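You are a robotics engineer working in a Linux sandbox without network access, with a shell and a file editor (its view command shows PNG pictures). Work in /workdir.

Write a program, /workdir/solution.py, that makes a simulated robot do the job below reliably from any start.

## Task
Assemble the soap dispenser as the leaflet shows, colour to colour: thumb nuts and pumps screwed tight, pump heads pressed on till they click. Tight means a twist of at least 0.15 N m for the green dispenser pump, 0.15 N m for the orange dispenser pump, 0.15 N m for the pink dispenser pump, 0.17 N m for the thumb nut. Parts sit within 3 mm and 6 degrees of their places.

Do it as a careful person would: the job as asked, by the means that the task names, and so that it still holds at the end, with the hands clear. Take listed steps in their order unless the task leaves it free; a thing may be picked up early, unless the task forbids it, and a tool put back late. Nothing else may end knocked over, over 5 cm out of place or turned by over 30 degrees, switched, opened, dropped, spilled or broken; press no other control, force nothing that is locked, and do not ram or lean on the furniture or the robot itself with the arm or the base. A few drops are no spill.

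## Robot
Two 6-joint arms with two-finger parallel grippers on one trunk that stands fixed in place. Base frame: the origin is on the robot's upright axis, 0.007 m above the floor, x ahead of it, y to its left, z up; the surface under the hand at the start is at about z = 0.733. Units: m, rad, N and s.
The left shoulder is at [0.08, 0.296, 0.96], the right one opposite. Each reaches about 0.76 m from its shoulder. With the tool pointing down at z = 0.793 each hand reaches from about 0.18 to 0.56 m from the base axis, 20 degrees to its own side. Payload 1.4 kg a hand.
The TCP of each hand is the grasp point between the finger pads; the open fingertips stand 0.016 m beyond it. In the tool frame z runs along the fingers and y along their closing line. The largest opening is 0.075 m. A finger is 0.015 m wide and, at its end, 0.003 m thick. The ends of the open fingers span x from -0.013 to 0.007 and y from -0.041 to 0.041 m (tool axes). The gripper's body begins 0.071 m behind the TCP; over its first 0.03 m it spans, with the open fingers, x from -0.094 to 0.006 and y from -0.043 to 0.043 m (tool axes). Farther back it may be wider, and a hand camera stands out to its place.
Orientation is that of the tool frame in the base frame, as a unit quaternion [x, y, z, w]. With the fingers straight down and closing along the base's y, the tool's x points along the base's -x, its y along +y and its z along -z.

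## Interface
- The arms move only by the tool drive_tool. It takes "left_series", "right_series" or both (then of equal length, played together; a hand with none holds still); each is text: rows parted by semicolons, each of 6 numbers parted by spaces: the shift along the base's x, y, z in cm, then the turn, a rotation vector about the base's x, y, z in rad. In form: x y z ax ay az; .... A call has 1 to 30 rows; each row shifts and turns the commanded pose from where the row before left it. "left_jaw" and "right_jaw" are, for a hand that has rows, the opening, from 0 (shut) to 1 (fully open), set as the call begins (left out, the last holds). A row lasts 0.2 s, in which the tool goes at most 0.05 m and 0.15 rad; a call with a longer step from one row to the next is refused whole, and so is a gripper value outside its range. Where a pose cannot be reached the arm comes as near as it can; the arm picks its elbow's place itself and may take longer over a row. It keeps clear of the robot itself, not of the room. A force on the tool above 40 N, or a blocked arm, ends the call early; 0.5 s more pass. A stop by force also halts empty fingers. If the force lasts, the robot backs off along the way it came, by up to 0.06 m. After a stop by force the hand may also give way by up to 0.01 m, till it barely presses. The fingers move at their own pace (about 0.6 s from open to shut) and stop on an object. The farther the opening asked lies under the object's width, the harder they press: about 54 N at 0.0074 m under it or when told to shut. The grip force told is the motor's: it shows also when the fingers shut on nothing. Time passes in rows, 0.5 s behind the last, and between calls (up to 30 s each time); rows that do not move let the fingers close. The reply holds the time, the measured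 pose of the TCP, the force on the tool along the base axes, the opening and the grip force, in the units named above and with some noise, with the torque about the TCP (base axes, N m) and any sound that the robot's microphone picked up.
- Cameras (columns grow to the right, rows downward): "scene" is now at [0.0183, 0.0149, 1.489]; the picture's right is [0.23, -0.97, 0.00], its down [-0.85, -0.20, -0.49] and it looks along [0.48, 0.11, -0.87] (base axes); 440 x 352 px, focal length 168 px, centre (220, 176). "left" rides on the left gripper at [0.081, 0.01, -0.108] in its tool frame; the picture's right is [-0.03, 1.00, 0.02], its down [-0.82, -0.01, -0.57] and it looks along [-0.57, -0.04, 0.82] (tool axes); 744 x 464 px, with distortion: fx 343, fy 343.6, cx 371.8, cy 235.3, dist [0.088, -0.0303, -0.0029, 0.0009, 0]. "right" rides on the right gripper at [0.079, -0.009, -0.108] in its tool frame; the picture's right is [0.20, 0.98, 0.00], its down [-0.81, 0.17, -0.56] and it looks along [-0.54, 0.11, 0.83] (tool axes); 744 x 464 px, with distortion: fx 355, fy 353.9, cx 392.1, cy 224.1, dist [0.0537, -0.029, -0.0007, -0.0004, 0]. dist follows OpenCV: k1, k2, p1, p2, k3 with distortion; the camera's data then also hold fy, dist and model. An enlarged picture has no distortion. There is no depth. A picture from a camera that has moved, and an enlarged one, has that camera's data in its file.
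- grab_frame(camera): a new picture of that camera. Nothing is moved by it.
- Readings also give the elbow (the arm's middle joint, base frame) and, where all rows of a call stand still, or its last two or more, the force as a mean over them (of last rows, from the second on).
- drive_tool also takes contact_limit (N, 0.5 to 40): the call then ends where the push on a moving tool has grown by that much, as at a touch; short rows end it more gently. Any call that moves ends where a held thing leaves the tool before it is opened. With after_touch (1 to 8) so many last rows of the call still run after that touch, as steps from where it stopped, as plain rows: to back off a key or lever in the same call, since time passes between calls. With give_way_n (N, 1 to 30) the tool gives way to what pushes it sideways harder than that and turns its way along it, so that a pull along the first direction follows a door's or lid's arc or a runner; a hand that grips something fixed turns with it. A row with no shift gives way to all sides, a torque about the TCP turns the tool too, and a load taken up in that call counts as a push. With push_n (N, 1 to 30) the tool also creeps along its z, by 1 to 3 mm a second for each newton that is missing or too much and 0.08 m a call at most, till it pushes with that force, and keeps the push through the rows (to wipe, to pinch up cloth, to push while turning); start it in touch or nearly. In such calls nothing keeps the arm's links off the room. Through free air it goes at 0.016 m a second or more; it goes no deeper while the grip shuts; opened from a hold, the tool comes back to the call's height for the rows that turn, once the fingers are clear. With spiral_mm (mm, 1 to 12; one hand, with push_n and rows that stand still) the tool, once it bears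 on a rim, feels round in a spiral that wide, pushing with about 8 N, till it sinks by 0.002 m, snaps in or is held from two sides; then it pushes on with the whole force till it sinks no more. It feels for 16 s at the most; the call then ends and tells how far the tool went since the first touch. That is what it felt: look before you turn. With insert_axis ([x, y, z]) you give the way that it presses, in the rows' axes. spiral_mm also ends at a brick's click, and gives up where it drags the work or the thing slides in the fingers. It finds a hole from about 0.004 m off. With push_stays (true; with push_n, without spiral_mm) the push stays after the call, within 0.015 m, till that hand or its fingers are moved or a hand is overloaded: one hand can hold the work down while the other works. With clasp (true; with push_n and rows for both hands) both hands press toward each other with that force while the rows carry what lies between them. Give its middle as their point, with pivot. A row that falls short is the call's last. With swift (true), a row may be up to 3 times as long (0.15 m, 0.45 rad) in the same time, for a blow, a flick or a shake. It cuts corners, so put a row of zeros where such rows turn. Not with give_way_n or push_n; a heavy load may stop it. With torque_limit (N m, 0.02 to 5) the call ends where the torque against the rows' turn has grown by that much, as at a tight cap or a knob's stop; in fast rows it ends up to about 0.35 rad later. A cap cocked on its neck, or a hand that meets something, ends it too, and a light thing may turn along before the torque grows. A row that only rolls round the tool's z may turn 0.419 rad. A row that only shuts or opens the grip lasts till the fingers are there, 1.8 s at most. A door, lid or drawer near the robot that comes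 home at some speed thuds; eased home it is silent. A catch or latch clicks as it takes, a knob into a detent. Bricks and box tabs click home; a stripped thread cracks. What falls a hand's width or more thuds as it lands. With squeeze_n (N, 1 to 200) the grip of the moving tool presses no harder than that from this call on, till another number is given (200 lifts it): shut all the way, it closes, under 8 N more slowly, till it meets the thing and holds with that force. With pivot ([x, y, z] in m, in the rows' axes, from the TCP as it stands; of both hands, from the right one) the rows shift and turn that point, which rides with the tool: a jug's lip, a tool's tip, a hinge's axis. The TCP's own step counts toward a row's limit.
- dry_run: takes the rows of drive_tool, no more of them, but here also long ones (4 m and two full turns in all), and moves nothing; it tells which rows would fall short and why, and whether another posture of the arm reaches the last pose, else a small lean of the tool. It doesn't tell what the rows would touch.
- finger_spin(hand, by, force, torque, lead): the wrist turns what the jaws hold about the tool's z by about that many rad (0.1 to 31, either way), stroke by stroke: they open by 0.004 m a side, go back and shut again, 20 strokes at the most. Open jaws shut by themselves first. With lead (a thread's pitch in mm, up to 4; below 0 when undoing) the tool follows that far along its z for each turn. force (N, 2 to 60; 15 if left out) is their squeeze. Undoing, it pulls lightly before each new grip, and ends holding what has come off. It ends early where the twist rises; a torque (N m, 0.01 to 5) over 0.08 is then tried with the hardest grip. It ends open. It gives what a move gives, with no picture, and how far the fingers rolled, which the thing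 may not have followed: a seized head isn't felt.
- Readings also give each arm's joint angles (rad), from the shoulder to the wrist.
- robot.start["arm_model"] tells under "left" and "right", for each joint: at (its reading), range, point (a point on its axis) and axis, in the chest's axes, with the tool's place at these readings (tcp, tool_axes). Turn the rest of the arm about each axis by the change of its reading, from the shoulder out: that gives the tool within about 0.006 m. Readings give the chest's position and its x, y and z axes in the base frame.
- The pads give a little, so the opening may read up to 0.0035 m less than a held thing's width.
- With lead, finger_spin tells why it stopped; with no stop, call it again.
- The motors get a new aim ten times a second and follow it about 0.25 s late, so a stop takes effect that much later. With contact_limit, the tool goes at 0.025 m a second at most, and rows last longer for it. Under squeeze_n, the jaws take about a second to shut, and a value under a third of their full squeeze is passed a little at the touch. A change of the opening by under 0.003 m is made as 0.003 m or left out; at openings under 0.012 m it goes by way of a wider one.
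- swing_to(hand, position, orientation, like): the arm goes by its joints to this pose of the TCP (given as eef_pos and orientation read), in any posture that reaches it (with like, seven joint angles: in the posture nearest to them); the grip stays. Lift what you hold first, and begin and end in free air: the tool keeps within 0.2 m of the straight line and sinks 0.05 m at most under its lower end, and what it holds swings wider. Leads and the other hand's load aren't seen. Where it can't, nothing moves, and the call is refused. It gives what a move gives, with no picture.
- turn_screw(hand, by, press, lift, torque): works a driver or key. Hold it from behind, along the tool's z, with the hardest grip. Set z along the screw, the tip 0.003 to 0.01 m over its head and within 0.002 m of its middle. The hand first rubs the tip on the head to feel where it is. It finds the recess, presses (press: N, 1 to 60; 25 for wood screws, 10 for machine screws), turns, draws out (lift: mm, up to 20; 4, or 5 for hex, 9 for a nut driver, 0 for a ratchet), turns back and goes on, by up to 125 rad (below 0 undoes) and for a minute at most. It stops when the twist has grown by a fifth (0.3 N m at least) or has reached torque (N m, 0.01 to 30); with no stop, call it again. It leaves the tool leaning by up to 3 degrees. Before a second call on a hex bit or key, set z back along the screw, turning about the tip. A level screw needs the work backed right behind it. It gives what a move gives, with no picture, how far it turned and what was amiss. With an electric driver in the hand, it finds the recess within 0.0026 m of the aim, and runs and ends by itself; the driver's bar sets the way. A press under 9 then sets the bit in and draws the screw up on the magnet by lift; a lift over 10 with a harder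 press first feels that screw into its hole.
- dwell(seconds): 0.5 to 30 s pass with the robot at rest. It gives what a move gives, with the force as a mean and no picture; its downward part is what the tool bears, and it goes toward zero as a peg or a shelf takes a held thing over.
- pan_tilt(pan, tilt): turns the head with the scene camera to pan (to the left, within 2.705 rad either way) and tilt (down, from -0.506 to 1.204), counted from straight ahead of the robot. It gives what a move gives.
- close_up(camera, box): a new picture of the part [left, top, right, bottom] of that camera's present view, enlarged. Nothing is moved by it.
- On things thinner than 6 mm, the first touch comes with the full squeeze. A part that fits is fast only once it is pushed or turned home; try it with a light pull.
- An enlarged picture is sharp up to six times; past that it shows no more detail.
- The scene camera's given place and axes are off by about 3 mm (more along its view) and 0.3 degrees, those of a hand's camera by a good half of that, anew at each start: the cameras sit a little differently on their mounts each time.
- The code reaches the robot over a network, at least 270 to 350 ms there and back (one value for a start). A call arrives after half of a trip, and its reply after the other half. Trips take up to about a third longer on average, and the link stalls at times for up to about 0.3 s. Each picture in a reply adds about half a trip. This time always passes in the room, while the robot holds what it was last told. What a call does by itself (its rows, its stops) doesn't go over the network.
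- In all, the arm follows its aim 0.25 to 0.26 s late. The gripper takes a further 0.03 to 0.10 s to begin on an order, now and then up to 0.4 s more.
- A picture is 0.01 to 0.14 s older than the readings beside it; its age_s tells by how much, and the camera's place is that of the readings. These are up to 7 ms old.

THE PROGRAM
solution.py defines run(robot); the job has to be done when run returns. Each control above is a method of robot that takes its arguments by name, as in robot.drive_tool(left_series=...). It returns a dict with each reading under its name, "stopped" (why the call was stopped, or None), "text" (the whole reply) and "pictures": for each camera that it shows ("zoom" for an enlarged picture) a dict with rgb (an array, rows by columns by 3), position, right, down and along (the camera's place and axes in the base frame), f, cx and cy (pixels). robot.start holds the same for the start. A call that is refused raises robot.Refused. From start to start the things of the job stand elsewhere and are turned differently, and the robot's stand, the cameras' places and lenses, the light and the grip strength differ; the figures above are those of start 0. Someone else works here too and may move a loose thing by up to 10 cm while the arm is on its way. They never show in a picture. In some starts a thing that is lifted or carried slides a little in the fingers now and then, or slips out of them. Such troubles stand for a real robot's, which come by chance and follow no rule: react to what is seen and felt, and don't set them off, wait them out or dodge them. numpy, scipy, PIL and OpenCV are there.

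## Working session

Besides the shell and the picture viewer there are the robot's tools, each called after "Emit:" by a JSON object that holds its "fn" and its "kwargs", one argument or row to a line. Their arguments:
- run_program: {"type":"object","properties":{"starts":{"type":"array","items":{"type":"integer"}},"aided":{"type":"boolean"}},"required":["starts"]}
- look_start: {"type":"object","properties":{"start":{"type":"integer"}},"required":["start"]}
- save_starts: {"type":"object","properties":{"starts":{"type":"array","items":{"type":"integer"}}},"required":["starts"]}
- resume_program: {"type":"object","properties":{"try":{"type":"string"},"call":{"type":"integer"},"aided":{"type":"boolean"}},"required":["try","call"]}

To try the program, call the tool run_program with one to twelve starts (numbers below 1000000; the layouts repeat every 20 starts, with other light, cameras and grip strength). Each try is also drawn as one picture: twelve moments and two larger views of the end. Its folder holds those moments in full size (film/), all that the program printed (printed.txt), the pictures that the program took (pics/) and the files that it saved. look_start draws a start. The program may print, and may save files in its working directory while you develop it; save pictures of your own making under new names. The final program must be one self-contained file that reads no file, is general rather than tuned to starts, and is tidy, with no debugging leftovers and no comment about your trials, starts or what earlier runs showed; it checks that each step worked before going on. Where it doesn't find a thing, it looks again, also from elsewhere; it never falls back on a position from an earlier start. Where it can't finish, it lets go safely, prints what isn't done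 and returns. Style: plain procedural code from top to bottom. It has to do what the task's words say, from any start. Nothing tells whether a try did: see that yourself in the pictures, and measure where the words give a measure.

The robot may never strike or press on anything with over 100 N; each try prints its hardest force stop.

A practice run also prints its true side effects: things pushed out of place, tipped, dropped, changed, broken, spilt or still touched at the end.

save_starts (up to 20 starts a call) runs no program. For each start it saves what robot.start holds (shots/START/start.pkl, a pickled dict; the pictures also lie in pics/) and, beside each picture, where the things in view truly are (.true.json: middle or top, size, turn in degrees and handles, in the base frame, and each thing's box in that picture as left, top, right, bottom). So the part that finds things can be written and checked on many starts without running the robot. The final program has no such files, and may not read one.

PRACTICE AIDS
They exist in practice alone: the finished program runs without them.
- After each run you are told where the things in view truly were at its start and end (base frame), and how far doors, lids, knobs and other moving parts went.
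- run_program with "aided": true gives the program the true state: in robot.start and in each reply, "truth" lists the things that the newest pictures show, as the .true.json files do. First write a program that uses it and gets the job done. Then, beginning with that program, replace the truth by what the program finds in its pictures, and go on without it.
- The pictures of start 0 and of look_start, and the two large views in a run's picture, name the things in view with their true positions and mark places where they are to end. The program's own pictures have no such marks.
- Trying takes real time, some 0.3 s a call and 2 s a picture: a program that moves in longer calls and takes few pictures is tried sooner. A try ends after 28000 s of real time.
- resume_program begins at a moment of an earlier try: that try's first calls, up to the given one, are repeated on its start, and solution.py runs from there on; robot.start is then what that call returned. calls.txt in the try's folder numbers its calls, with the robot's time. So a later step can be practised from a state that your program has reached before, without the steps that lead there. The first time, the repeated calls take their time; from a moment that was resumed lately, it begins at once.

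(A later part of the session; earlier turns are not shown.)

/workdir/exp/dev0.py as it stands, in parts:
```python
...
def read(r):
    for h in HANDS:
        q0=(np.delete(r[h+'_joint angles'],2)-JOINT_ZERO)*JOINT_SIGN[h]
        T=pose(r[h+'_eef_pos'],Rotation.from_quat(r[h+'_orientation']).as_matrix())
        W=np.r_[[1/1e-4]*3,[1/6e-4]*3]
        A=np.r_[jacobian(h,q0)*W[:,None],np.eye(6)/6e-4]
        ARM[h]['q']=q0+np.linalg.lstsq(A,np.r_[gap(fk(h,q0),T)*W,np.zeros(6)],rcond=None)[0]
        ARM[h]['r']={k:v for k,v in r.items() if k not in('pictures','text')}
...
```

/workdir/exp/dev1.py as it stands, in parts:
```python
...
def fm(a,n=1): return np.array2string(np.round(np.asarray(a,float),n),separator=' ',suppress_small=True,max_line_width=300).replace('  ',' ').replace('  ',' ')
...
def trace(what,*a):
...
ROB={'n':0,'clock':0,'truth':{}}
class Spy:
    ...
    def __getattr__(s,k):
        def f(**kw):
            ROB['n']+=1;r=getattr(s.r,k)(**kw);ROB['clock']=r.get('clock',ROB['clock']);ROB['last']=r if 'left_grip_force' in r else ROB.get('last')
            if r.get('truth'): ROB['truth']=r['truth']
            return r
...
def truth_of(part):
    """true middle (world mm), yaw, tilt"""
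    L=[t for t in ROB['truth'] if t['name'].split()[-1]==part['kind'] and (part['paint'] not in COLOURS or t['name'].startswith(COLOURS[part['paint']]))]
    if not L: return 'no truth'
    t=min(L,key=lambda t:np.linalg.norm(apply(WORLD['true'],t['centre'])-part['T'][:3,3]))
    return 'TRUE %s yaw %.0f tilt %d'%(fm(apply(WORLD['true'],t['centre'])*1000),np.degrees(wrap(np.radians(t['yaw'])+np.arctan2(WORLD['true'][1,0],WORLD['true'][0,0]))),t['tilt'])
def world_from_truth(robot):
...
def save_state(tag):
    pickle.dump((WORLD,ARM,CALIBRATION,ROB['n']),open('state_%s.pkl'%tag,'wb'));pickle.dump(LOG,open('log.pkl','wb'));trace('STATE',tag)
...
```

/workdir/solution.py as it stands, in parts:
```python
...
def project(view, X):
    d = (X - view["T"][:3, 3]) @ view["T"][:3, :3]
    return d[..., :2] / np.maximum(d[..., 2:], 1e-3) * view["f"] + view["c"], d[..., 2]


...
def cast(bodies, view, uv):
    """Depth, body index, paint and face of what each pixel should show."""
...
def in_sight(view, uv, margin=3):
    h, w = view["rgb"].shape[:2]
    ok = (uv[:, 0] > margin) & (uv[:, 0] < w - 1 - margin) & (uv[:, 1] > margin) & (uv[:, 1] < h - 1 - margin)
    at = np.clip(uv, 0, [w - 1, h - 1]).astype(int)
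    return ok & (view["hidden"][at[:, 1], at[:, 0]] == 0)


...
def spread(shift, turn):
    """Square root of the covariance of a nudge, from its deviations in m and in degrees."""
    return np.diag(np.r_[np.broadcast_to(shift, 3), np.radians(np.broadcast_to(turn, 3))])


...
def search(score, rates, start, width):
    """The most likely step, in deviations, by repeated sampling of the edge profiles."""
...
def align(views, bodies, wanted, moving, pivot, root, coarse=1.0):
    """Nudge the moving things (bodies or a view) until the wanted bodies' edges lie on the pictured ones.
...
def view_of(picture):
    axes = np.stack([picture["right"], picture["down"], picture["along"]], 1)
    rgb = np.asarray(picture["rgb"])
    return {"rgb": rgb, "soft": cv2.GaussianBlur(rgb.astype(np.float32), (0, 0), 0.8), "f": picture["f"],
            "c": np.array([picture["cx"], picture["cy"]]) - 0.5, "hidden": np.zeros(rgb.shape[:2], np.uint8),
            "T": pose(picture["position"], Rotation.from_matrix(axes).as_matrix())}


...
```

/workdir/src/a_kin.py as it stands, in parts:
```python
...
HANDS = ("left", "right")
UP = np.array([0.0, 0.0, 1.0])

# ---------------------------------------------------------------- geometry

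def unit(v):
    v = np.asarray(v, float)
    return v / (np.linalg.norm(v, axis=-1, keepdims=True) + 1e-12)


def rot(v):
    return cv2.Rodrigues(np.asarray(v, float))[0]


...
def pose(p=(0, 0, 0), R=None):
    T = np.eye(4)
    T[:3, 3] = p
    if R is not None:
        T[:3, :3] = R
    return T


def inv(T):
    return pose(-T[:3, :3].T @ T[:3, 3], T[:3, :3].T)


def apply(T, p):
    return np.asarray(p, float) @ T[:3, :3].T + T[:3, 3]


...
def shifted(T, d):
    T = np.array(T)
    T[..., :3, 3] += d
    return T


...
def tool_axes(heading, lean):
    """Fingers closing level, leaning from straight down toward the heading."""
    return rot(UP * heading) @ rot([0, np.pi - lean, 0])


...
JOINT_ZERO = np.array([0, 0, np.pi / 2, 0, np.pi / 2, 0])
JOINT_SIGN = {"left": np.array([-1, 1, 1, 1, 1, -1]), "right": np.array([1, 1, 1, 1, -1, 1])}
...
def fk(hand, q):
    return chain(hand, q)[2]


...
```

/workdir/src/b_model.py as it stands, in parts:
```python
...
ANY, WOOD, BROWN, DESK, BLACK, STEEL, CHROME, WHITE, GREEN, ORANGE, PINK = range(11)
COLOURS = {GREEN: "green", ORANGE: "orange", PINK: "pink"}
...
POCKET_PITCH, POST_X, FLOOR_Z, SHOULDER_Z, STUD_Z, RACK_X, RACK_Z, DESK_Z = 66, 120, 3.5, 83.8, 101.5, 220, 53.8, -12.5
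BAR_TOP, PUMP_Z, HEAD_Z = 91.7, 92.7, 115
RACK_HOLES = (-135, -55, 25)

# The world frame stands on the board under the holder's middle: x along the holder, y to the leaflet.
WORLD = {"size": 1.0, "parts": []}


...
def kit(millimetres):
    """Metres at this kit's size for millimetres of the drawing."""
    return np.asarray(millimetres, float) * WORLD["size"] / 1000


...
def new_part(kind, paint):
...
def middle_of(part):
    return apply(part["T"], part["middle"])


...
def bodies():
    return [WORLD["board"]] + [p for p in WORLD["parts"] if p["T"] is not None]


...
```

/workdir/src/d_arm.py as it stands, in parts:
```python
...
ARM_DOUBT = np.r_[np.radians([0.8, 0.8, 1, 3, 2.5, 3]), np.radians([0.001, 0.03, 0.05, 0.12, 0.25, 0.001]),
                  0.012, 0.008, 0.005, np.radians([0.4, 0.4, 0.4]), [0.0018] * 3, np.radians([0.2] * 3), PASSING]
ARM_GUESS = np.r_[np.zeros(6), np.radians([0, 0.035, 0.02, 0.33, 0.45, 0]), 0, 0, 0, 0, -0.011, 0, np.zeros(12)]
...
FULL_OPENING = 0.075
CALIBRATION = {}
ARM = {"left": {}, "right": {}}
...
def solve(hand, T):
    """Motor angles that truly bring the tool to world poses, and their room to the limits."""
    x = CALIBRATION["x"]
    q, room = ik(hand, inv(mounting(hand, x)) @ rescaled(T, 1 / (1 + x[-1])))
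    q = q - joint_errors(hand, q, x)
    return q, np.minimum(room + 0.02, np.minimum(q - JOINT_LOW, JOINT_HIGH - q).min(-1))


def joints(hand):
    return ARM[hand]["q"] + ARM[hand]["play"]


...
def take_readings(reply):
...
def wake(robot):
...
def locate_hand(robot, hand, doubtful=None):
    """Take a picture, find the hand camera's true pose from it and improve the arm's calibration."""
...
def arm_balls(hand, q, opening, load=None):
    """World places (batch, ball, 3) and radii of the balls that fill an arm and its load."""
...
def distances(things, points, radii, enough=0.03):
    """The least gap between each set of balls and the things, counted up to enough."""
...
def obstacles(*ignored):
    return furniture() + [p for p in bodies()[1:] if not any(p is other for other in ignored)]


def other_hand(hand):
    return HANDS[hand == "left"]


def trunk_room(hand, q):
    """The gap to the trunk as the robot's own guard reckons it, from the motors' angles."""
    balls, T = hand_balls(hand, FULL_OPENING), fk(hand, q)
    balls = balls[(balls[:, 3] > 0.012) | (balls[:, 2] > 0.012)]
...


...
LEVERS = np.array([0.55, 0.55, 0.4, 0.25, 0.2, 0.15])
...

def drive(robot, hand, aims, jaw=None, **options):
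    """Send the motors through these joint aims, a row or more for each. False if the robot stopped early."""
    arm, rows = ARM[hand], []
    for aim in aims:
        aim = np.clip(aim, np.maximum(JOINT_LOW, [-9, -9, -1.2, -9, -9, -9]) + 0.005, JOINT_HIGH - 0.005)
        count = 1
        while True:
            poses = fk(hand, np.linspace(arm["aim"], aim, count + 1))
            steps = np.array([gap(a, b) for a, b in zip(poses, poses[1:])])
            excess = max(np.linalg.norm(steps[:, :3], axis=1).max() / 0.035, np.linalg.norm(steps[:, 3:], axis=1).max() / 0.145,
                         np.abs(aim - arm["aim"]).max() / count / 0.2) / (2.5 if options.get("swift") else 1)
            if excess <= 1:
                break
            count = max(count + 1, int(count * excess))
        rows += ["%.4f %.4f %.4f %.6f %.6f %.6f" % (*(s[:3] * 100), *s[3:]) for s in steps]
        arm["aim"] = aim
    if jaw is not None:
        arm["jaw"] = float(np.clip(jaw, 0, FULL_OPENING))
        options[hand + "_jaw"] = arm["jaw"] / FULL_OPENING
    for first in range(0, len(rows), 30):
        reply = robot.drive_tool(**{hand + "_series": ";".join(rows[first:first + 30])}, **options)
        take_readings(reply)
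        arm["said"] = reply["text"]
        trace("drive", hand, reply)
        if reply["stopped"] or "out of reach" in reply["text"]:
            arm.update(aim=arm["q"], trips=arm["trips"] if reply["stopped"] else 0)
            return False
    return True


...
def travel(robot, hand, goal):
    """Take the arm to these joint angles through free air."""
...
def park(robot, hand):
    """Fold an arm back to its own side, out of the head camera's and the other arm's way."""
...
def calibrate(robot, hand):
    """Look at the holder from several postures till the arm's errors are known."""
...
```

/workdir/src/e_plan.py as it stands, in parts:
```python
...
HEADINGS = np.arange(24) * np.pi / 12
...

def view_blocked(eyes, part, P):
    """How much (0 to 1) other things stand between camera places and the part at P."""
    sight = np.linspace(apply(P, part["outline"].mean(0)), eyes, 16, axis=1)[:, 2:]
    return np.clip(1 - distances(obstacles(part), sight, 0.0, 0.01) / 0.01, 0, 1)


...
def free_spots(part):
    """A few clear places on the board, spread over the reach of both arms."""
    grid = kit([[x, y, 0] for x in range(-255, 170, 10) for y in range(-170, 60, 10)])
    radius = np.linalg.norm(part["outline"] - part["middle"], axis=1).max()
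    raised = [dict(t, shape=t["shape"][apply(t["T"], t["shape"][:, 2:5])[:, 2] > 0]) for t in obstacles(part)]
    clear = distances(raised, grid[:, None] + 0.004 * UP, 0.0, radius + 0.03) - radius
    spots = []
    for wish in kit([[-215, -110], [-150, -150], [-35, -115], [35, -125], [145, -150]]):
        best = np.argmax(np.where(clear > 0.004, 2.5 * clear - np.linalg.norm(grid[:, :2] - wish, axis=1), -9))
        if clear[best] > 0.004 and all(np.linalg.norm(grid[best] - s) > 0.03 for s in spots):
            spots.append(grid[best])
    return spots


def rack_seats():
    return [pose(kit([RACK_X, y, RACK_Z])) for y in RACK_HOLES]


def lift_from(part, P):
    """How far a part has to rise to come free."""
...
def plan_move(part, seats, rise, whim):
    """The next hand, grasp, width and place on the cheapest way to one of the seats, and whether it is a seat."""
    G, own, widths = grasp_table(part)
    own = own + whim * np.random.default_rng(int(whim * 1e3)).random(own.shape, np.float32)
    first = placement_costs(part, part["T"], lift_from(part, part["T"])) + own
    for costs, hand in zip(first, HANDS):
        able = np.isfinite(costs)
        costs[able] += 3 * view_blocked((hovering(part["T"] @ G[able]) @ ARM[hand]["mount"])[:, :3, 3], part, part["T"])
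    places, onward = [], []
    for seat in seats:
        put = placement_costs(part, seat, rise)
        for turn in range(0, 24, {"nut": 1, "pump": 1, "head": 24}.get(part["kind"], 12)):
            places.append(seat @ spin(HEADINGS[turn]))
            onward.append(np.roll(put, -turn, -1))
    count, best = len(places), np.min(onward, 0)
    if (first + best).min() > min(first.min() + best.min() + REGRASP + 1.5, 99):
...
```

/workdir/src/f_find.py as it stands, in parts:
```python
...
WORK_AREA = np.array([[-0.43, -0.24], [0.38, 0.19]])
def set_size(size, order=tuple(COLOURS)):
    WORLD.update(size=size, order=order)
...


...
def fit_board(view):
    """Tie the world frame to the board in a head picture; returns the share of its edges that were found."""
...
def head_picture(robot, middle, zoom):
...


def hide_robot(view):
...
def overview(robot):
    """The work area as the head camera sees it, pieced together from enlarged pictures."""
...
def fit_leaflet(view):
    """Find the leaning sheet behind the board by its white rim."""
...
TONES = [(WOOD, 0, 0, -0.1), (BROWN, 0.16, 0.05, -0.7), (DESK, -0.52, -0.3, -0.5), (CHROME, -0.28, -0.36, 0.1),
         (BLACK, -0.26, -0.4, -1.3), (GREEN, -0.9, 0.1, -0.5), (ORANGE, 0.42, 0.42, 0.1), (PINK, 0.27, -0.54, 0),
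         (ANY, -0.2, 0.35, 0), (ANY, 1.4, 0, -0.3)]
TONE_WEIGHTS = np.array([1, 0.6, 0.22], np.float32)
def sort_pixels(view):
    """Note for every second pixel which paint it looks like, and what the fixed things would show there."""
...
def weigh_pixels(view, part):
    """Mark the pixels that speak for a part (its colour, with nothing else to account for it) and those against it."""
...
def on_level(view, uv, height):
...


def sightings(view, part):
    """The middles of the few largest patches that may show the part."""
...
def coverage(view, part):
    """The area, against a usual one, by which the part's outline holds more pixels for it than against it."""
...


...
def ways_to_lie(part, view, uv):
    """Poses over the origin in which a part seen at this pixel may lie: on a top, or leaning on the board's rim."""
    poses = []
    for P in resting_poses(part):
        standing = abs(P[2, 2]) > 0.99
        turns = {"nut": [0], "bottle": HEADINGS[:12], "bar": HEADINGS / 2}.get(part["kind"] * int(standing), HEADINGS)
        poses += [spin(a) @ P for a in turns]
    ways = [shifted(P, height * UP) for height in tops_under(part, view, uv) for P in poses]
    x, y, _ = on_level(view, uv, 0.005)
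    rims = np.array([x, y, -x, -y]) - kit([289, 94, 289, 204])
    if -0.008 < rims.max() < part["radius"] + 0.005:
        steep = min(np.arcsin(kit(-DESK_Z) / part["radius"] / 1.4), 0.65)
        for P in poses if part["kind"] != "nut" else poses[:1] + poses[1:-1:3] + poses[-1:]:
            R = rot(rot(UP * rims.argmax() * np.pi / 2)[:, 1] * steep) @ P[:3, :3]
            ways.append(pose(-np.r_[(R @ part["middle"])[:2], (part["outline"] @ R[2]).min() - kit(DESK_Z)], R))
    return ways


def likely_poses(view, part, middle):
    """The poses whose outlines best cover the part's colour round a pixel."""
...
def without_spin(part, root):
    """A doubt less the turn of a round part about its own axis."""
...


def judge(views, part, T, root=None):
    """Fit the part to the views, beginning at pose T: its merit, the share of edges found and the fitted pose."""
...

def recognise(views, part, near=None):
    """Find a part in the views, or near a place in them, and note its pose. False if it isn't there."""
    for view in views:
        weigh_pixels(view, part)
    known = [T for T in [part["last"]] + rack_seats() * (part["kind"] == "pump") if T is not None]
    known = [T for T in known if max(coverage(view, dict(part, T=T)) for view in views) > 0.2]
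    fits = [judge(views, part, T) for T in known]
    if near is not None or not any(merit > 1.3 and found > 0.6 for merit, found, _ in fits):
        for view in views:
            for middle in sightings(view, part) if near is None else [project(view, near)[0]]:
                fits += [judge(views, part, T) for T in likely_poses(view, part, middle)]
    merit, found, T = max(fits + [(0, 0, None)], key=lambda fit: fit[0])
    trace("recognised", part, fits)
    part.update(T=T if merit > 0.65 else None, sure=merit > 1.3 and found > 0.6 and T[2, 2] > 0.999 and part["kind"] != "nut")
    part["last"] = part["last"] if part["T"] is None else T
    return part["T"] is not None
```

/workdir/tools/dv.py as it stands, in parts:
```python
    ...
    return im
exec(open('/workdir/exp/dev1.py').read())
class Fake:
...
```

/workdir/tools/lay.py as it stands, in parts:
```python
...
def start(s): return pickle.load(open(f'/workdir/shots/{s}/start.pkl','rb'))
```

View /tmp/m.png

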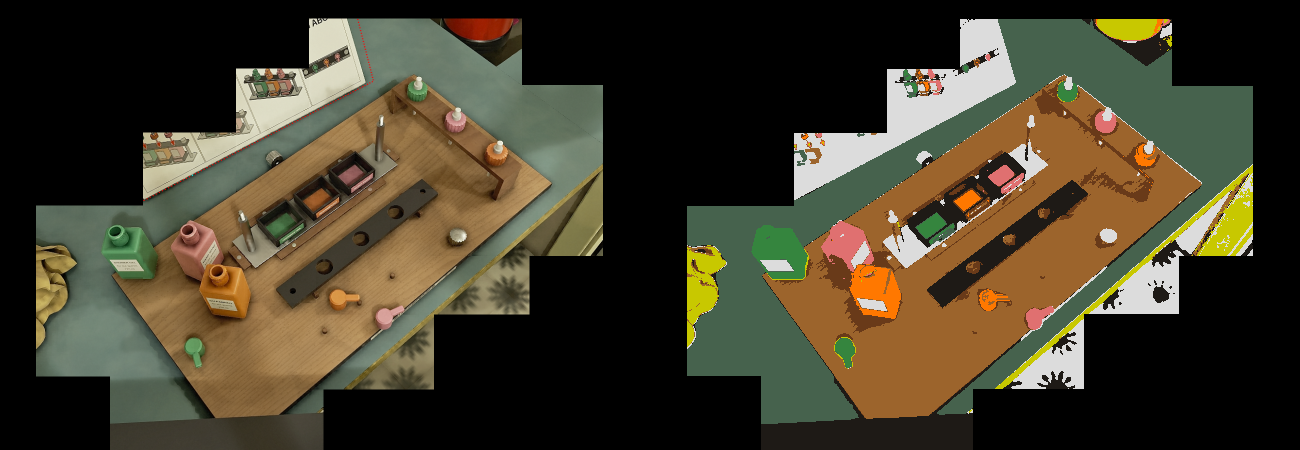

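```bash
cd /workdir; python3 - <<'E'
s=open('src/f_find.py').read()
s=s.replace("""(PINK, 0.27, -0.54, 0),
         (ANY,""","""(PINK, 0.27, -0.54, 0),
         (ORANGE, 0.2, 0.25, 0.6), (ANY,""")
s=s.replace("""    x, y, _ = on_level(view, uv, 0.005)
""","""    if part["kind"] == "pump" and abs(on_level(view, uv, kit(RACK_Z + 8))[0] - kit(RACK_X)) < 0.042:
        ways.append(pose(kit([0, 0, RACK_Z])))
    x, y, _ = on_level(view, uv, 0.005)
""")
s=s[:s.index('def recognise(')]+'''def recognise(views, part):
    """Find a part in the views and note its pose. False if it isn't there."""
    for view in views:
        weigh_pixels(view, part)
    known = [T for T in [part["last"]] + rack_seats() * (part["kind"] == "pump") if T is not None]
    known += [shifted(seat, kit(DROPS[part["kind"]][1]) * UP) for seat in seats_of(part)]
    poses = [T for T in known if max(coverage(view, dict(part, T=T)) for view in views) > 0.2]
    poses += [T for view in views for middle in sightings(view, part) for T in likely_poses(view, part, middle)]
    fits = sorted((judge(views, part, T) for T in poses), key=lambda fit: -fit[0])
    trace("recognised", part, fits)
    part.update(T=None, sure=False)
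    if fits and fits[0][0] > 0.65:
        merit, found, T = fits[0]
        rival = max([m for m, _, R in fits if np.abs((R - T)[:3, 2:] / [0.2, 0.004]).max() > 1], default=0)
        part.update(T=T, last=T, sure=merit > max(1.2, rival + 0.2) and found > 0.55 and T[2, 2] > 0.999)
    return part["T"] is not None


def survey(robot, view=None):
    """Find all loose parts with the head camera; one whose place it can't see is taken to be still there."""
    view = view or overview(robot)
    for part in WORLD["parts"]:
        before = part["T"]
        if not part["fitted"] and not recognise([view], part) and before is not None:
            part["T"] = before if coverage(view, dict(part, T=before)) > -0.3 else None


def read_pockets(view):
    """The pockets' colours from the left."""
    depth = cast(bodies()[1:], view, view["pixels"])[0]
    looks = [view["looks"][(view["paint"] == paint) & (view["depth"] < depth)] for paint in WORLD["order"]]
    return max(itertools.permutations(COLOURS), key=lambda order: sum((l == p).sum() for l, p in zip(looks, order)))


def get_bearings(robot):
    """Find the board, the leaflet and the parts, turning the head if the board isn't in sight."""
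    WORLD.update(parts=[], lens=view_of(robot.start["pictures"]["scene"]))
    for pan in (0.0, 0.6, -0.6, None):
        if fit_board(WORLD["lens"]) > 0.5:
            break
        require(pan is not None, "the board isn't to be seen")
        robot.pan_tilt(pan=pan, tilt=1.0)
        WORLD["lens"] = view_of(robot.grab_frame(camera="scene")["pictures"]["scene"])
    fit_leaflet(dict(WORLD["lens"], T=WORLD["eye"]))
    for hand in HANDS:
        park(robot, hand)
    closer = head_picture(robot, project(dict(WORLD["lens"], T=WORLD["eye"]), np.zeros(3))[0], 380 / WORLD["lens"]["f"])
    require(fit_board(closer) > 0.45, "the board isn't to be made out")
    fit_leaflet(dict(closer, T=WORLD["eye"]))
    set_size(WORLD["size"])
    view = overview(robot)
    align([view], bodies(), [0], [view], np.zeros(3), spread([0.002, 0.002, 0.003], 0.2))
    WORLD["eye"] = view["T"]
    WORLD["parts"] = [new_part(kind, paint) for kind, paints in CONTENTS.items() for paint in paints]
    for part in parts_of("bottle"):
        recognise([view], part)
    set_size(WORLD["size"], read_pockets(view))
    sort_pixels(view)
    survey(robot, view)
    keep("overview", view)


def look_at(robot, place, earlier, part):
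    """A hand camera's view of a place from close by and from another side than the earlier views, or None."""
    attitudes = [pose(R=tool_axes(heading, lean)) for heading in HEADINGS for lean in np.arange(-0.9, 1.0, 0.15)]
    reaches = np.repeat([0.19, 0.23, 0.29, 0.36], len(attitudes))
    T = np.array([pose(place) @ A @ pose([0.34 * r - 0.08, 0, 0.108 - 0.94 * r]) for A, r in zip(attitudes * 4, reaches)])
    options = []
    for hand in HANDS:
        q, room = solve(hand, T)
        at = np.flatnonzero(room > 0.08)
        if len(at):
            camera = T[at] @ ARM[hand]["mount"]
            sight = unit(camera[:, :3, 3] - place)
            clear = distances(obstacles(), *arm_balls(hand, q[at], FULL_OPENING))
            cost = 8 * reaches[at] + 3 * view_blocked(camera[:, :3, 3], place, part) + 5 * np.maximum(0.65 - sight[:, 2], 0)
            cost += 1.2 * np.linalg.norm((q[at] - joints(hand)) * LEVERS, axis=1) + 40 * (0.03 - clear)
            cost += (camera[:, :3, 2] * unit(camera[:, :3, 3])).sum(1)
            for view in earlier:
                cost += 12 * np.maximum(sight @ unit(view["T"][:3, 3] - place) - 0.75, 0)
            able = (clear > 0.015) & (trunk_room(hand, q[at]) > 0.01)
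            options += [(c, hand, angles) for c, angles in zip(cost[able], q[at][able])]
    for _, hand, q in sorted(options, key=lambda option: option[0])[:12:4]:
        if park(robot, other_hand(hand)) and travel(robot, hand, q):
            return locate_hand(robot, hand, part)
    return None


def inspect(robot, part):
    """Make sure of a part's pose with two views from close by."""
    views = []
    for _ in range(2):
        views += filter(None, [look_at(robot, middle_of(part), views, part)])
    keep(part["name"], *views)
    if views and recognise(views, part):
        resting = judge(views, part, part["T"])
        free = judge(views, part, part["T"], without_spin(part, spread(0.002, 8)))
        trace("recognised", part, [free])
        part.update(T=(free if free[0] > resting[0] + 0.15 else resting)[2], sure=True)


def hunt(robot, part):
    """Search the work area with the hand cameras, first where the head camera can't see."""
    spots = np.stack(np.meshgrid(*np.linspace(*WORK_AREA, 30).T, 0.004), -1).reshape(-1, 3)

    def shown(view, reach):
        uv, depth = project(view, spots)
        return in_sight(view, uv) & (depth > 0.05) & (depth < np.minimum(reach, cast(bodies(), view, uv)[0]))

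    head = dict(WORLD["lens"], T=WORLD["eye"], hidden=np.zeros_like(WORLD["lens"]["hidden"]))
    hide_robot(head)
    chance = np.where(shown(head, 9), 0.1, 1) * (distances(obstacles(), spots[:, None], 0.0) > 0.002)
    if part["last"] is not None:
        chance /= 0.1 + np.linalg.norm((spots - part["last"][:3, 3])[:, :2], axis=1)
    near = np.linalg.norm(spots[:, None] - spots, axis=2) < 0.06
    for _ in range(14):
        best = np.argmax(near @ chance * (chance > 0))
        view = look_at(robot, spots[best], [], part)
        chance[near[best]] *= 0.3
        if view is not None:
            chance[shown(view, 0.4)] *= 0.05
            if recognise([view], part):
                inspect(robot, part)
        if part["T"] is not None:
            return


def locate(robot, part):
    """Make sure of where a part lies: by a close look, else with the head camera, else by a search."""
    if part["T"] is not None and not part["sure"]:
        inspect(robot, part)
    if part["T"] is None:
        for hand in HANDS:
            park(robot, hand)
        survey(robot)
    if part["T"] is not None and not part["sure"]:
        inspect(robot, part)
    if part["T"] is None:
        hunt(robot, part)
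    return part["T"] is not None
'''
open('src/f_find.py','w').write(s)

s=open('src/e_plan.py').read()
s=s.replace('''def view_blocked(eyes, part, P):
    """How much (0 to 1) other things stand between camera places and the part at P."""
    sight = np.linspace(apply(P, part["outline"].mean(0)), eyes, 16, axis=1)[:, 2:]''','''def view_blocked(eyes, place, part):
    """How much (0 to 1) things other than the part stand between camera places and a place."""
    sight = np.linspace(place, eyes, 20, axis=1)[:, 2:]''')
s=s.replace('''[:, :3, 3], part, part["T"])''','''[:, :3, 3], middle_of(part), part)''')
s=s.replace('''    radius = np.linalg.norm(part["outline"] - part["middle"], axis=1).max()
''','').replace("0.0, radius + 0.03) - radius",'0.0, part["radius"] + 0.03) - part["radius"]')
s=s.replace('''def rack_seats():
    return [pose(kit([RACK_X, y, RACK_Z])) for y in RACK_HOLES]


''','')
open('src/e_plan.py','w').write(s)

s=open('src/b_model.py').read()
s=s.replace('''RACK_HOLES = (-135, -55, 25)
''','''RACK_HOLES = (-135, -55, 25)
CONTENTS = {"bottle": COLOURS, "bar": [BLACK], "pump": COLOURS, "head": COLOURS, "nut": [CHROME, CHROME]}
# Heights (mm) over its seat at which a part meets the rim of its counterpart, and at which it comes to rest on it.
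DROPS = {"bottle": (20, 0), "bar": (18, 0), "nut": (10, 5.8), "pump": (10.5, 7.1), "head": (12.3, 9.8)}
''')
s+='''

def parts_of(kind):
    return [p for p in WORLD["parts"] if p["kind"] == kind]


def rack_seats():
    return [pose(kit([RACK_X, y, RACK_Z])) for y in RACK_HOLES]


def seats_of(part):
    """The free places in which a part may end."""
    if part["paint"] in COLOURS:
        across = [(WORLD["order"].index(part["paint"]) - 1) * POCKET_PITCH]
    else:
        across = [-POST_X, POST_X] if part["kind"] == "nut" else [0]
    height = {"bottle": FLOOR_Z, "bar": SHOULDER_Z, "nut": BAR_TOP, "pump": PUMP_Z, "head": HEAD_Z}[part["kind"]]
    taken = [p["T"][0, 3] for p in parts_of(part["kind"]) if p["fitted"] and p is not part]
    return [pose(kit([x, 0, height])) for x in across if all(abs(kit(x) - t) > 0.02 for t in taken)]
'''
open('src/b_model.py','w').write(s)

s=open('src/a_kin.py').read()
s=s.replace('''

# ---------------------------------------------------------------- geometry
''','''

def require(condition, trouble):
    if not condition:
        raise RuntimeError(trouble)


# ---------------------------------------------------------------- geometry
''',1)
open('src/a_kin.py','w').write(s)

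s=open('src/d_arm.py').read()
s=s.replace('''            arm.update(aim=arm["q"], trips=arm["trips"] if reply["stopped"] else 0)
            return False
''','''            arm["aim"] = arm["q"]
            restate_aims(robot)
            return False
''')
s=s.replace('''def drive(robot''','''def restate_aims(robot):
    """A stop resets both hands' commanded poses, from which all rows count; set them anew."""
    for hand, arm in ARM.items():
        T = fk(hand, arm["aim"])
        try:
            take_readings(robot.swing_to(hand=hand, position=T[:3, 3].tolist(),
                                         orientation=Rotation.from_matrix(T[:3, :3]).as_quat().tolist(),
                                         like=np.insert(arm["aim"] * JOINT_SIGN[hand] + JOINT_ZERO, 2, 0).tolist()))
        except robot.Refused as refusal:
            trace("refused", hand, refusal)
            arm["aim"] = arm["q"]


def drive(robot''')
s=s.replace("0.012, 0.008, 0.005, np.radians([0.4, 0.4, 0.4])","0.013, 0.01, 0.007, np.radians([0.45, 0.45, 0.5])")
open('src/d_arm.py','w').write(s)

s=open('exp/dev1.py').read()
s+='''def keep(what,*views):
    import copy
    with open('views.pkl','ab') as f: pickle.dump((what,[{k:v[k] for k in('rgb','f','c','hidden','T')} for v in views],{k:v for k,v in WORLD.items() if k!='lens'}),f)
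def tie_truth(robot):
    tr={t['name']:t for t in robot.start.get('truth',[])}
    if tr:
        b=tr['dispenser board'];hd=tr['dispenser holder'];ROB['truth']=robot.start['truth']
        WORLD.update(true=inv(pose(hd['centre'][:2]+[hd['foot_top_z'][0]],rot(UP*np.radians(b['yaw'])))),truesize=b['size'][0]/.578)
'''
s=s.replace("if r.get('truth'): ROB['truth']=r['truth']","if r.get('truth'): ROB['truth']=r['truth']+[t for t in ROB['truth'] if t['name'] not in [u['name'] for u in r['truth']] or 'nut' in t['name'] and t not in r['truth']][:24]")
s=s.replace("fm(apply(WORLD['true'],t['centre'])*1000)","fm(apply(WORLD['true'],t['centre'])*1000*WORLD['size']/WORLD.get('truesize',WORLD['size']))")
open('exp/dev1.py','w').write(s)
E
cat > exp/e8.py <<'E'

def run(robot):
    import resource
    robot=Spy(robot);tie_truth(robot);wake(robot);get_bearings(robot)
    for h in HANDS[::-1]:
        park(robot,other_hand(h));trace('calibrated',calibrate(robot,h),CALIBRATION['x'][-1]*100,100*(WORLD['size']/WORLD['truesize']-1))
    save_state('cal')
    for p in WORLD['parts']:
        trace('LOCATE',p['name'],p['sure'])
        if p['kind'] in('nut','head'): p['sure']=False
        locate(robot,p)
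    save_state('seen');trace('MB',resource.getrusage(resource.RUSAGE_SELF).ru_maxrss/1e3,time.process_time())
E
cat src/*.py exp/dev1.py exp/e8.py > solution.py; df -h /workdir | tail -1; free -m | head -2
```

```text
/dev/vda        252G  3.2G   78G   4% /
               total        used        free      shared  buff/cache   available
Mem:            3984         331        3069          13         805        3653
```

Emit:
{"fn": "run_program", "kwargs": {
  "starts": [25],
  "aided": true
}}

```text
start 25: the program ran to its end; ended at 152 s after 68 calls; force stops 0; side effects: none; picture: runs/016_start25/film.png
truly, at the start (base frame, m): green dispenser bottle middle [0.263, 0.126, 0.8], turned 135.0 degrees; orange dispenser bottle middle [0.317, 0.327, 0.8], turned 29.0 degrees; pink dispenser bottle middle [0.268, 0.282, 0.8], turned -56.0 degrees; lock bar middle [0.399, 0.068, 0.766], turned 128.0 degrees; green dispenser pump middle [0.65, -0.035, 0.8], turned -83.0 degrees; green pump head middle [0.472, 0.246, 0.761], turned 124.0 degrees; orange dispenser pump middle [0.53, -0.14, 0.8], turned -148.0 degrees; orange pump head middle [0.372, 0.373, 0.761], turned 70.0 degrees; pink dispenser pump middle [0.59, -0.088, 0.8], turned -116.0 degrees; pink pump head middle [0.608, 0.152, 0.746], turned 124.0 degrees; thumb nut middle [0.362, -0.07, 0.751], turned 137.0 degrees; thumb nut middle [0.465, -0.155, 0.758], turned 120.0 degrees; dispenser holder middle [0.487, 0.113, 0.801], turned -49.0 degrees; dispenser board middle [0.446, 0.077, 0.771], turned -49.0 degrees; dispenser leaflet middle [0.645, 0.341, 0.87], turned -47.0 degrees; yellow t-shirt middle [0.325, 0.548, 0.765], its own corners (two of the hem, then the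 upper outer ends) [[0.266, 0.52, 0.739], [0.345, 0.474, 0.739], [0.385, 0.473, 0.738], [0.237, 0.581, 0.738]], the middle of its top edge [0.413, 0.598, 0.739], 20% lying open
truly, at the end (base frame, m): green dispenser bottle middle [0.263, 0.126, 0.8], turned 135.0 degrees; orange dispenser bottle middle [0.317, 0.327, 0.8], turned 29.0 degrees; pink dispenser bottle middle [0.268, 0.282, 0.8], turned -56.0 degrees; lock bar middle [0.399, 0.068, 0.766], turned 128.0 degrees; green dispenser pump middle [0.65, -0.035, 0.8], turned -83.0 degrees; green pump head middle [0.472, 0.246, 0.761], turned 124.0 degrees; orange dispenser pump middle [0.53, -0.14, 0.8], turned -148.0 degrees; orange pump head middle [0.372, 0.373, 0.761], turned 70.0 degrees; pink pump head middle [0.608, 0.152, 0.746], turned 124.0 degrees; thumb nut middle [0.362, -0.07, 0.751], turned 137.0 degrees; thumb nut middle [0.465, -0.155, 0.758], turned 120.0 degrees; dispenser board middle [0.446, 0.077, 0.771], turned -49.0 degrees; dispenser holder middle [0.487, 0.113, 0.801], turned -49.0 degrees; yellow t-shirt middle [0.325, 0.548, 0.765], its own corners (two of the hem, then the upper outer ends) [[0.266, 0.52, 0.739], [0.345, 0.474, 0.739], [0.385, 0.473, 0.738], [0.237, 0.581, 0.738]], the middle of its top edge [0.413, 0.598, 0.739], 20% lying open
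truly, parts that move: lock of locker twenty-six turns from 0 (shut) to 90 (open) degrees: 38.9 at the start, 38.9 to 38.9 on the way, 38.9 at the end
```

```bash
cd /workdir
grep -v 'LOCATE.*True' runs/016_start25/trace.txt | cut -c1-215 | sed 's/recognised //' | grep -v ' locate ' ; grep ' locate ' runs/016_start25/trace.txt | awk '{print $5,$6,$7}' | tr '\n' ';'
```

```text
11 6/10 green bottle (3) 1.09 0.69 [-155.5 -158. 49.1] yaw 4 tilt 0.0 | -0.42 0.10 [205.9 28.5 6.7] yaw -43 tilt 90.0 TRUE [-154.5 -158.2 49.3] yaw -176 tilt 0
11 6/11 orange bottle (9) 0.97 0.48 [-269.6 14. 49. ] yaw 77 tilt 0.0 | 0.77 0.59 [-270.3 21.8 36.7] yaw 76 tilt 0.0 TRUE [-269.1 11.9 49.3] yaw 78 tilt 0
11 6/11 pink bottle (5) 1.89 0.89 [-268.9 -52.3 49.1] yaw -7 tilt 0.0 | 1.34 0.76 [-269.7 -46. 36.8] yaw 172 tilt 0.0 TRUE [-267.4 -53.6 49.3] yaw -7 tilt 0
11 6/12 green bottle (4) 1.09 0.69 [-155.5 -158. 49.1] yaw 4 tilt 0.0 | -0.42 0.10 [205.9 28.5 6.7] yaw -43 tilt 90.0 TRUE [-154.5 -158.2 49.3] yaw -176 tilt 0
11 6/13 orange bottle (11) 1.27 0.62 [-269.6 13.7 49. ] yaw 77 tilt 0.0 | 1.05 0.41 [-269.4 31.2 22.6] yaw 177 tilt 90.0 TRUE [-269.1 11.9 49.3] yaw 78 tilt 0
11 6/13 pink bottle (6) 1.89 0.89 [-268.9 -52.3 49.1] yaw -7 tilt 0.0 | 1.34 0.77 [-269.7 -46. 36.8] yaw 172 tilt 0.0 TRUE [-267.4 -53.6 49.3] yaw -7 tilt 0
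11 6/14 bar (15) 1.73 0.74 [-23.5 -94.7 15.4] yaw 177 tilt 0.0 | 1.40 0.70 [-19.4 -89.7 3.9] yaw -3 tilt 0.0 TRUE [-23.4 -94.6 15.8] yaw 177 tilt 0
11 6/14 green pump (11) 1.36 0.86 [216.8 25.1 48.1] yaw 0 tilt 0.0 | 0.84 0.45 [234. 51.1 14.8] yaw 125 tilt 90.0 TRUE [215.5 25.6 49.3] yaw -34 tilt 0
11 6/15 orange pump (22) 1.33 0.84 [ 217.2 -132.4 48.1] yaw 0 tilt 0.0 | 0.98 0.41 [ 232.9 -119.9 14.7] yaw 119 tilt 90.0 TRUE [ 216. -131.6 49.3] yaw -99 tilt 0
11 6/15 pink pump (16) 1.59 0.85 [217.1 -53.5 48.1] yaw -0 tilt 0.0 | 1.18 0.50 [237.4 -39. 14.7] yaw 132 tilt 90.0 TRUE [216.1 -53.4 49.3] yaw -67 tilt 0
11 6/15 green head (10) 1.55 0.79 [-109.3 76.2 10.3] yaw 175 tilt 0.0 | 1.48 0.70 [-109.2 74.6 10.3] yaw -10 tilt 180.0 TRUE [-108.6 74.9 10.8] yaw 173 tilt 0
11 6/16 orange head (21) 1.30 0.90 [-267.9 84.4 10.4] yaw 120 tilt 0.0 | 1.21 0.13 [-388.6 135.7 -2. ] yaw 41 tilt 0.0 TRUE [-267.8 82.6 10.8] yaw 119 tilt 0
11 6/17 pink head (10) 2.33 0.89 [ 49.3 114.7 -3.4] yaw 168 tilt 90.0 | 2.25 0.81 [ 48.3 112.6 -0.5] yaw -102 tilt 16.0 TRUE [ 49.2 115.2 -3.9] yaw 173 tilt 89
11 6/17 nut (14) 1.14 0.64 [ 54.6 -212.5 0.9] yaw 0 tilt 42.4 | 0.99 0.56 [ 54.5 -210.8 -1. ] yaw 0 tilt 137.6 TRUE [ 55.3 -211.3 1. ] yaw -174 tilt 42
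11 6/17 nut (10) 0.98 0.74 [ 191.6 -187. -4.4] yaw -0 tilt 0.0 | 0.93 0.59 [ 184.8 -190.6 7.9] yaw -0 tilt 0.0 TRUE [ 185.2 -189.7 7.9] yaw 169 tilt 0
22 50/42 calibrated True -1.02 -1.42
33 80/63 calibrated True -1.06 -1.42
33 80/63 STATE cal
33 80/63 LOCATE green bottle False
38 87/70 green bottle (11) 1.13 0.78 [-155.6 -157.7 49.1] yaw 4 tilt 0.0 | 0.52 0.42 [-155.7 -157.8 36.7] yaw 4 tilt 0.0 TRUE [-154.5 -158.2 49.3] yaw -176 tilt 0
38 87/70 green bottle (1) 1.13 0.78 [-155.7 -157.8 49.1] yaw 4 tilt 0.2 TRUE [-154.5 -158.2 49.3] yaw -176 tilt 0
38 87/70 LOCATE green head False
45 101/81 green head (21) 1.52 0.77 [-109. 75.7 10.6] yaw 171 tilt 0.0 | 1.09 0.51 [-105.5 73.8 9.7] yaw -39 tilt 180.0 TRUE [-108.6 74.9 10.8] yaw 173 tilt 0
45 101/81 green head (1) 1.53 0.78 [-109.2 75.8 10.9] yaw 172 tilt 0.7 TRUE [-108.6 74.9 10.8] yaw 173 tilt 0
45 101/81 LOCATE orange head False
51 113/90 orange head (31) 1.48 0.45 [-267.7 83.6 10.5] yaw 117 tilt 0.0 | 1.10 0.27 [-268.7 80.3 10.3] yaw -96 tilt 180.0 TRUE [-267.8 82.6 10.8] yaw 119 tilt 0
51 113/90 orange head (1) 1.50 0.51 [-268. 84.1 11. ] yaw 118 tilt 0.5 TRUE [-267.8 82.6 10.8] yaw 119 tilt 0
51 113/90 LOCATE pink head False
56 123/99 pink head (21) 2.14 0.67 [ 49.6 114.7 -3.5] yaw 167 tilt 90.0 | 1.87 0.51 [ 50.6 115.8 -4.8] yaw -114 tilt 25.2 TRUE [ 49.2 115.2 -3.9] yaw 173 tilt 89
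56 123/99 pink head (1) 2.13 0.72 [ 49.6 114.7 -3.6] yaw 175 tilt 88.4 TRUE [ 49.2 115.2 -3.9] yaw 173 tilt 89
56 123/99 LOCATE nut False
62 135/108 nut (36) 0.88 0.57 [ 54.2 -212.4 1.2] yaw 0 tilt 42.3 | 0.79 0.55 [ 54.2 -210.7 -0.6] yaw 0 tilt 137.6 TRUE [ 55.3 -211.3 1. ] yaw -174 tilt 42
62 135/108 nut (1) 0.56 0.57 [ 54.4 -210.8 0.7] yaw -1 tilt 50.1 TRUE [ 55.3 -211.3 1. ] yaw -174 tilt 42
62 135/108 LOCATE nut False
68 151/119 nut (14) 1.28 0.90 [ 185. -190.4 7.9] yaw -0 tilt 0.0 | 1.11 0.79 [ 185.1 -190.4 5.4] yaw -0 tilt 180.0 TRUE [ 185.2 -189.7 7.9] yaw 169 tilt 0
68 151/119 nut (1) 1.30 0.88 [ 184.9 -190.4 7.8] yaw -0 tilt 2.0 TRUE [ 185.2 -189.7 7.9] yaw 169 tilt 0
68 151/119 STATE seen
68 151/119 MB 199.58 19.7
n=936 found=0.66 far=0.5;n=1087 found=0.74 far=1.1;n=918 found=0.68 far=0.9;n=1161 found=0.82 far=0.7;n=880 found=0.77 far=0.7;n=1349 found=0.76 far=1.1;n=1312 found=0.69 far=0.7;n=1217 found=0.71 far=0.7;n=1298 found=0.69 far=0.8;n=1260 found=0.68 far=0.7;n=835 found=0.66 far=0.8;n=955 found=0.77 far=0.8;n=1322 found=0.70 far=1.2;n=1106 found=0.69 far=0.5;n=227 found=0.70 far=1.1;n=823 found=0.60 far=0.6;n=1103 found=0.70 far=0.8;n=320 found=0.81 far=0.6;n=281 found=0.64 far=0.6;n=872 found=0.68 far=1.2;n=714 found=0.78 far=0.7;n=282 found=0.65 far=0.5;
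```

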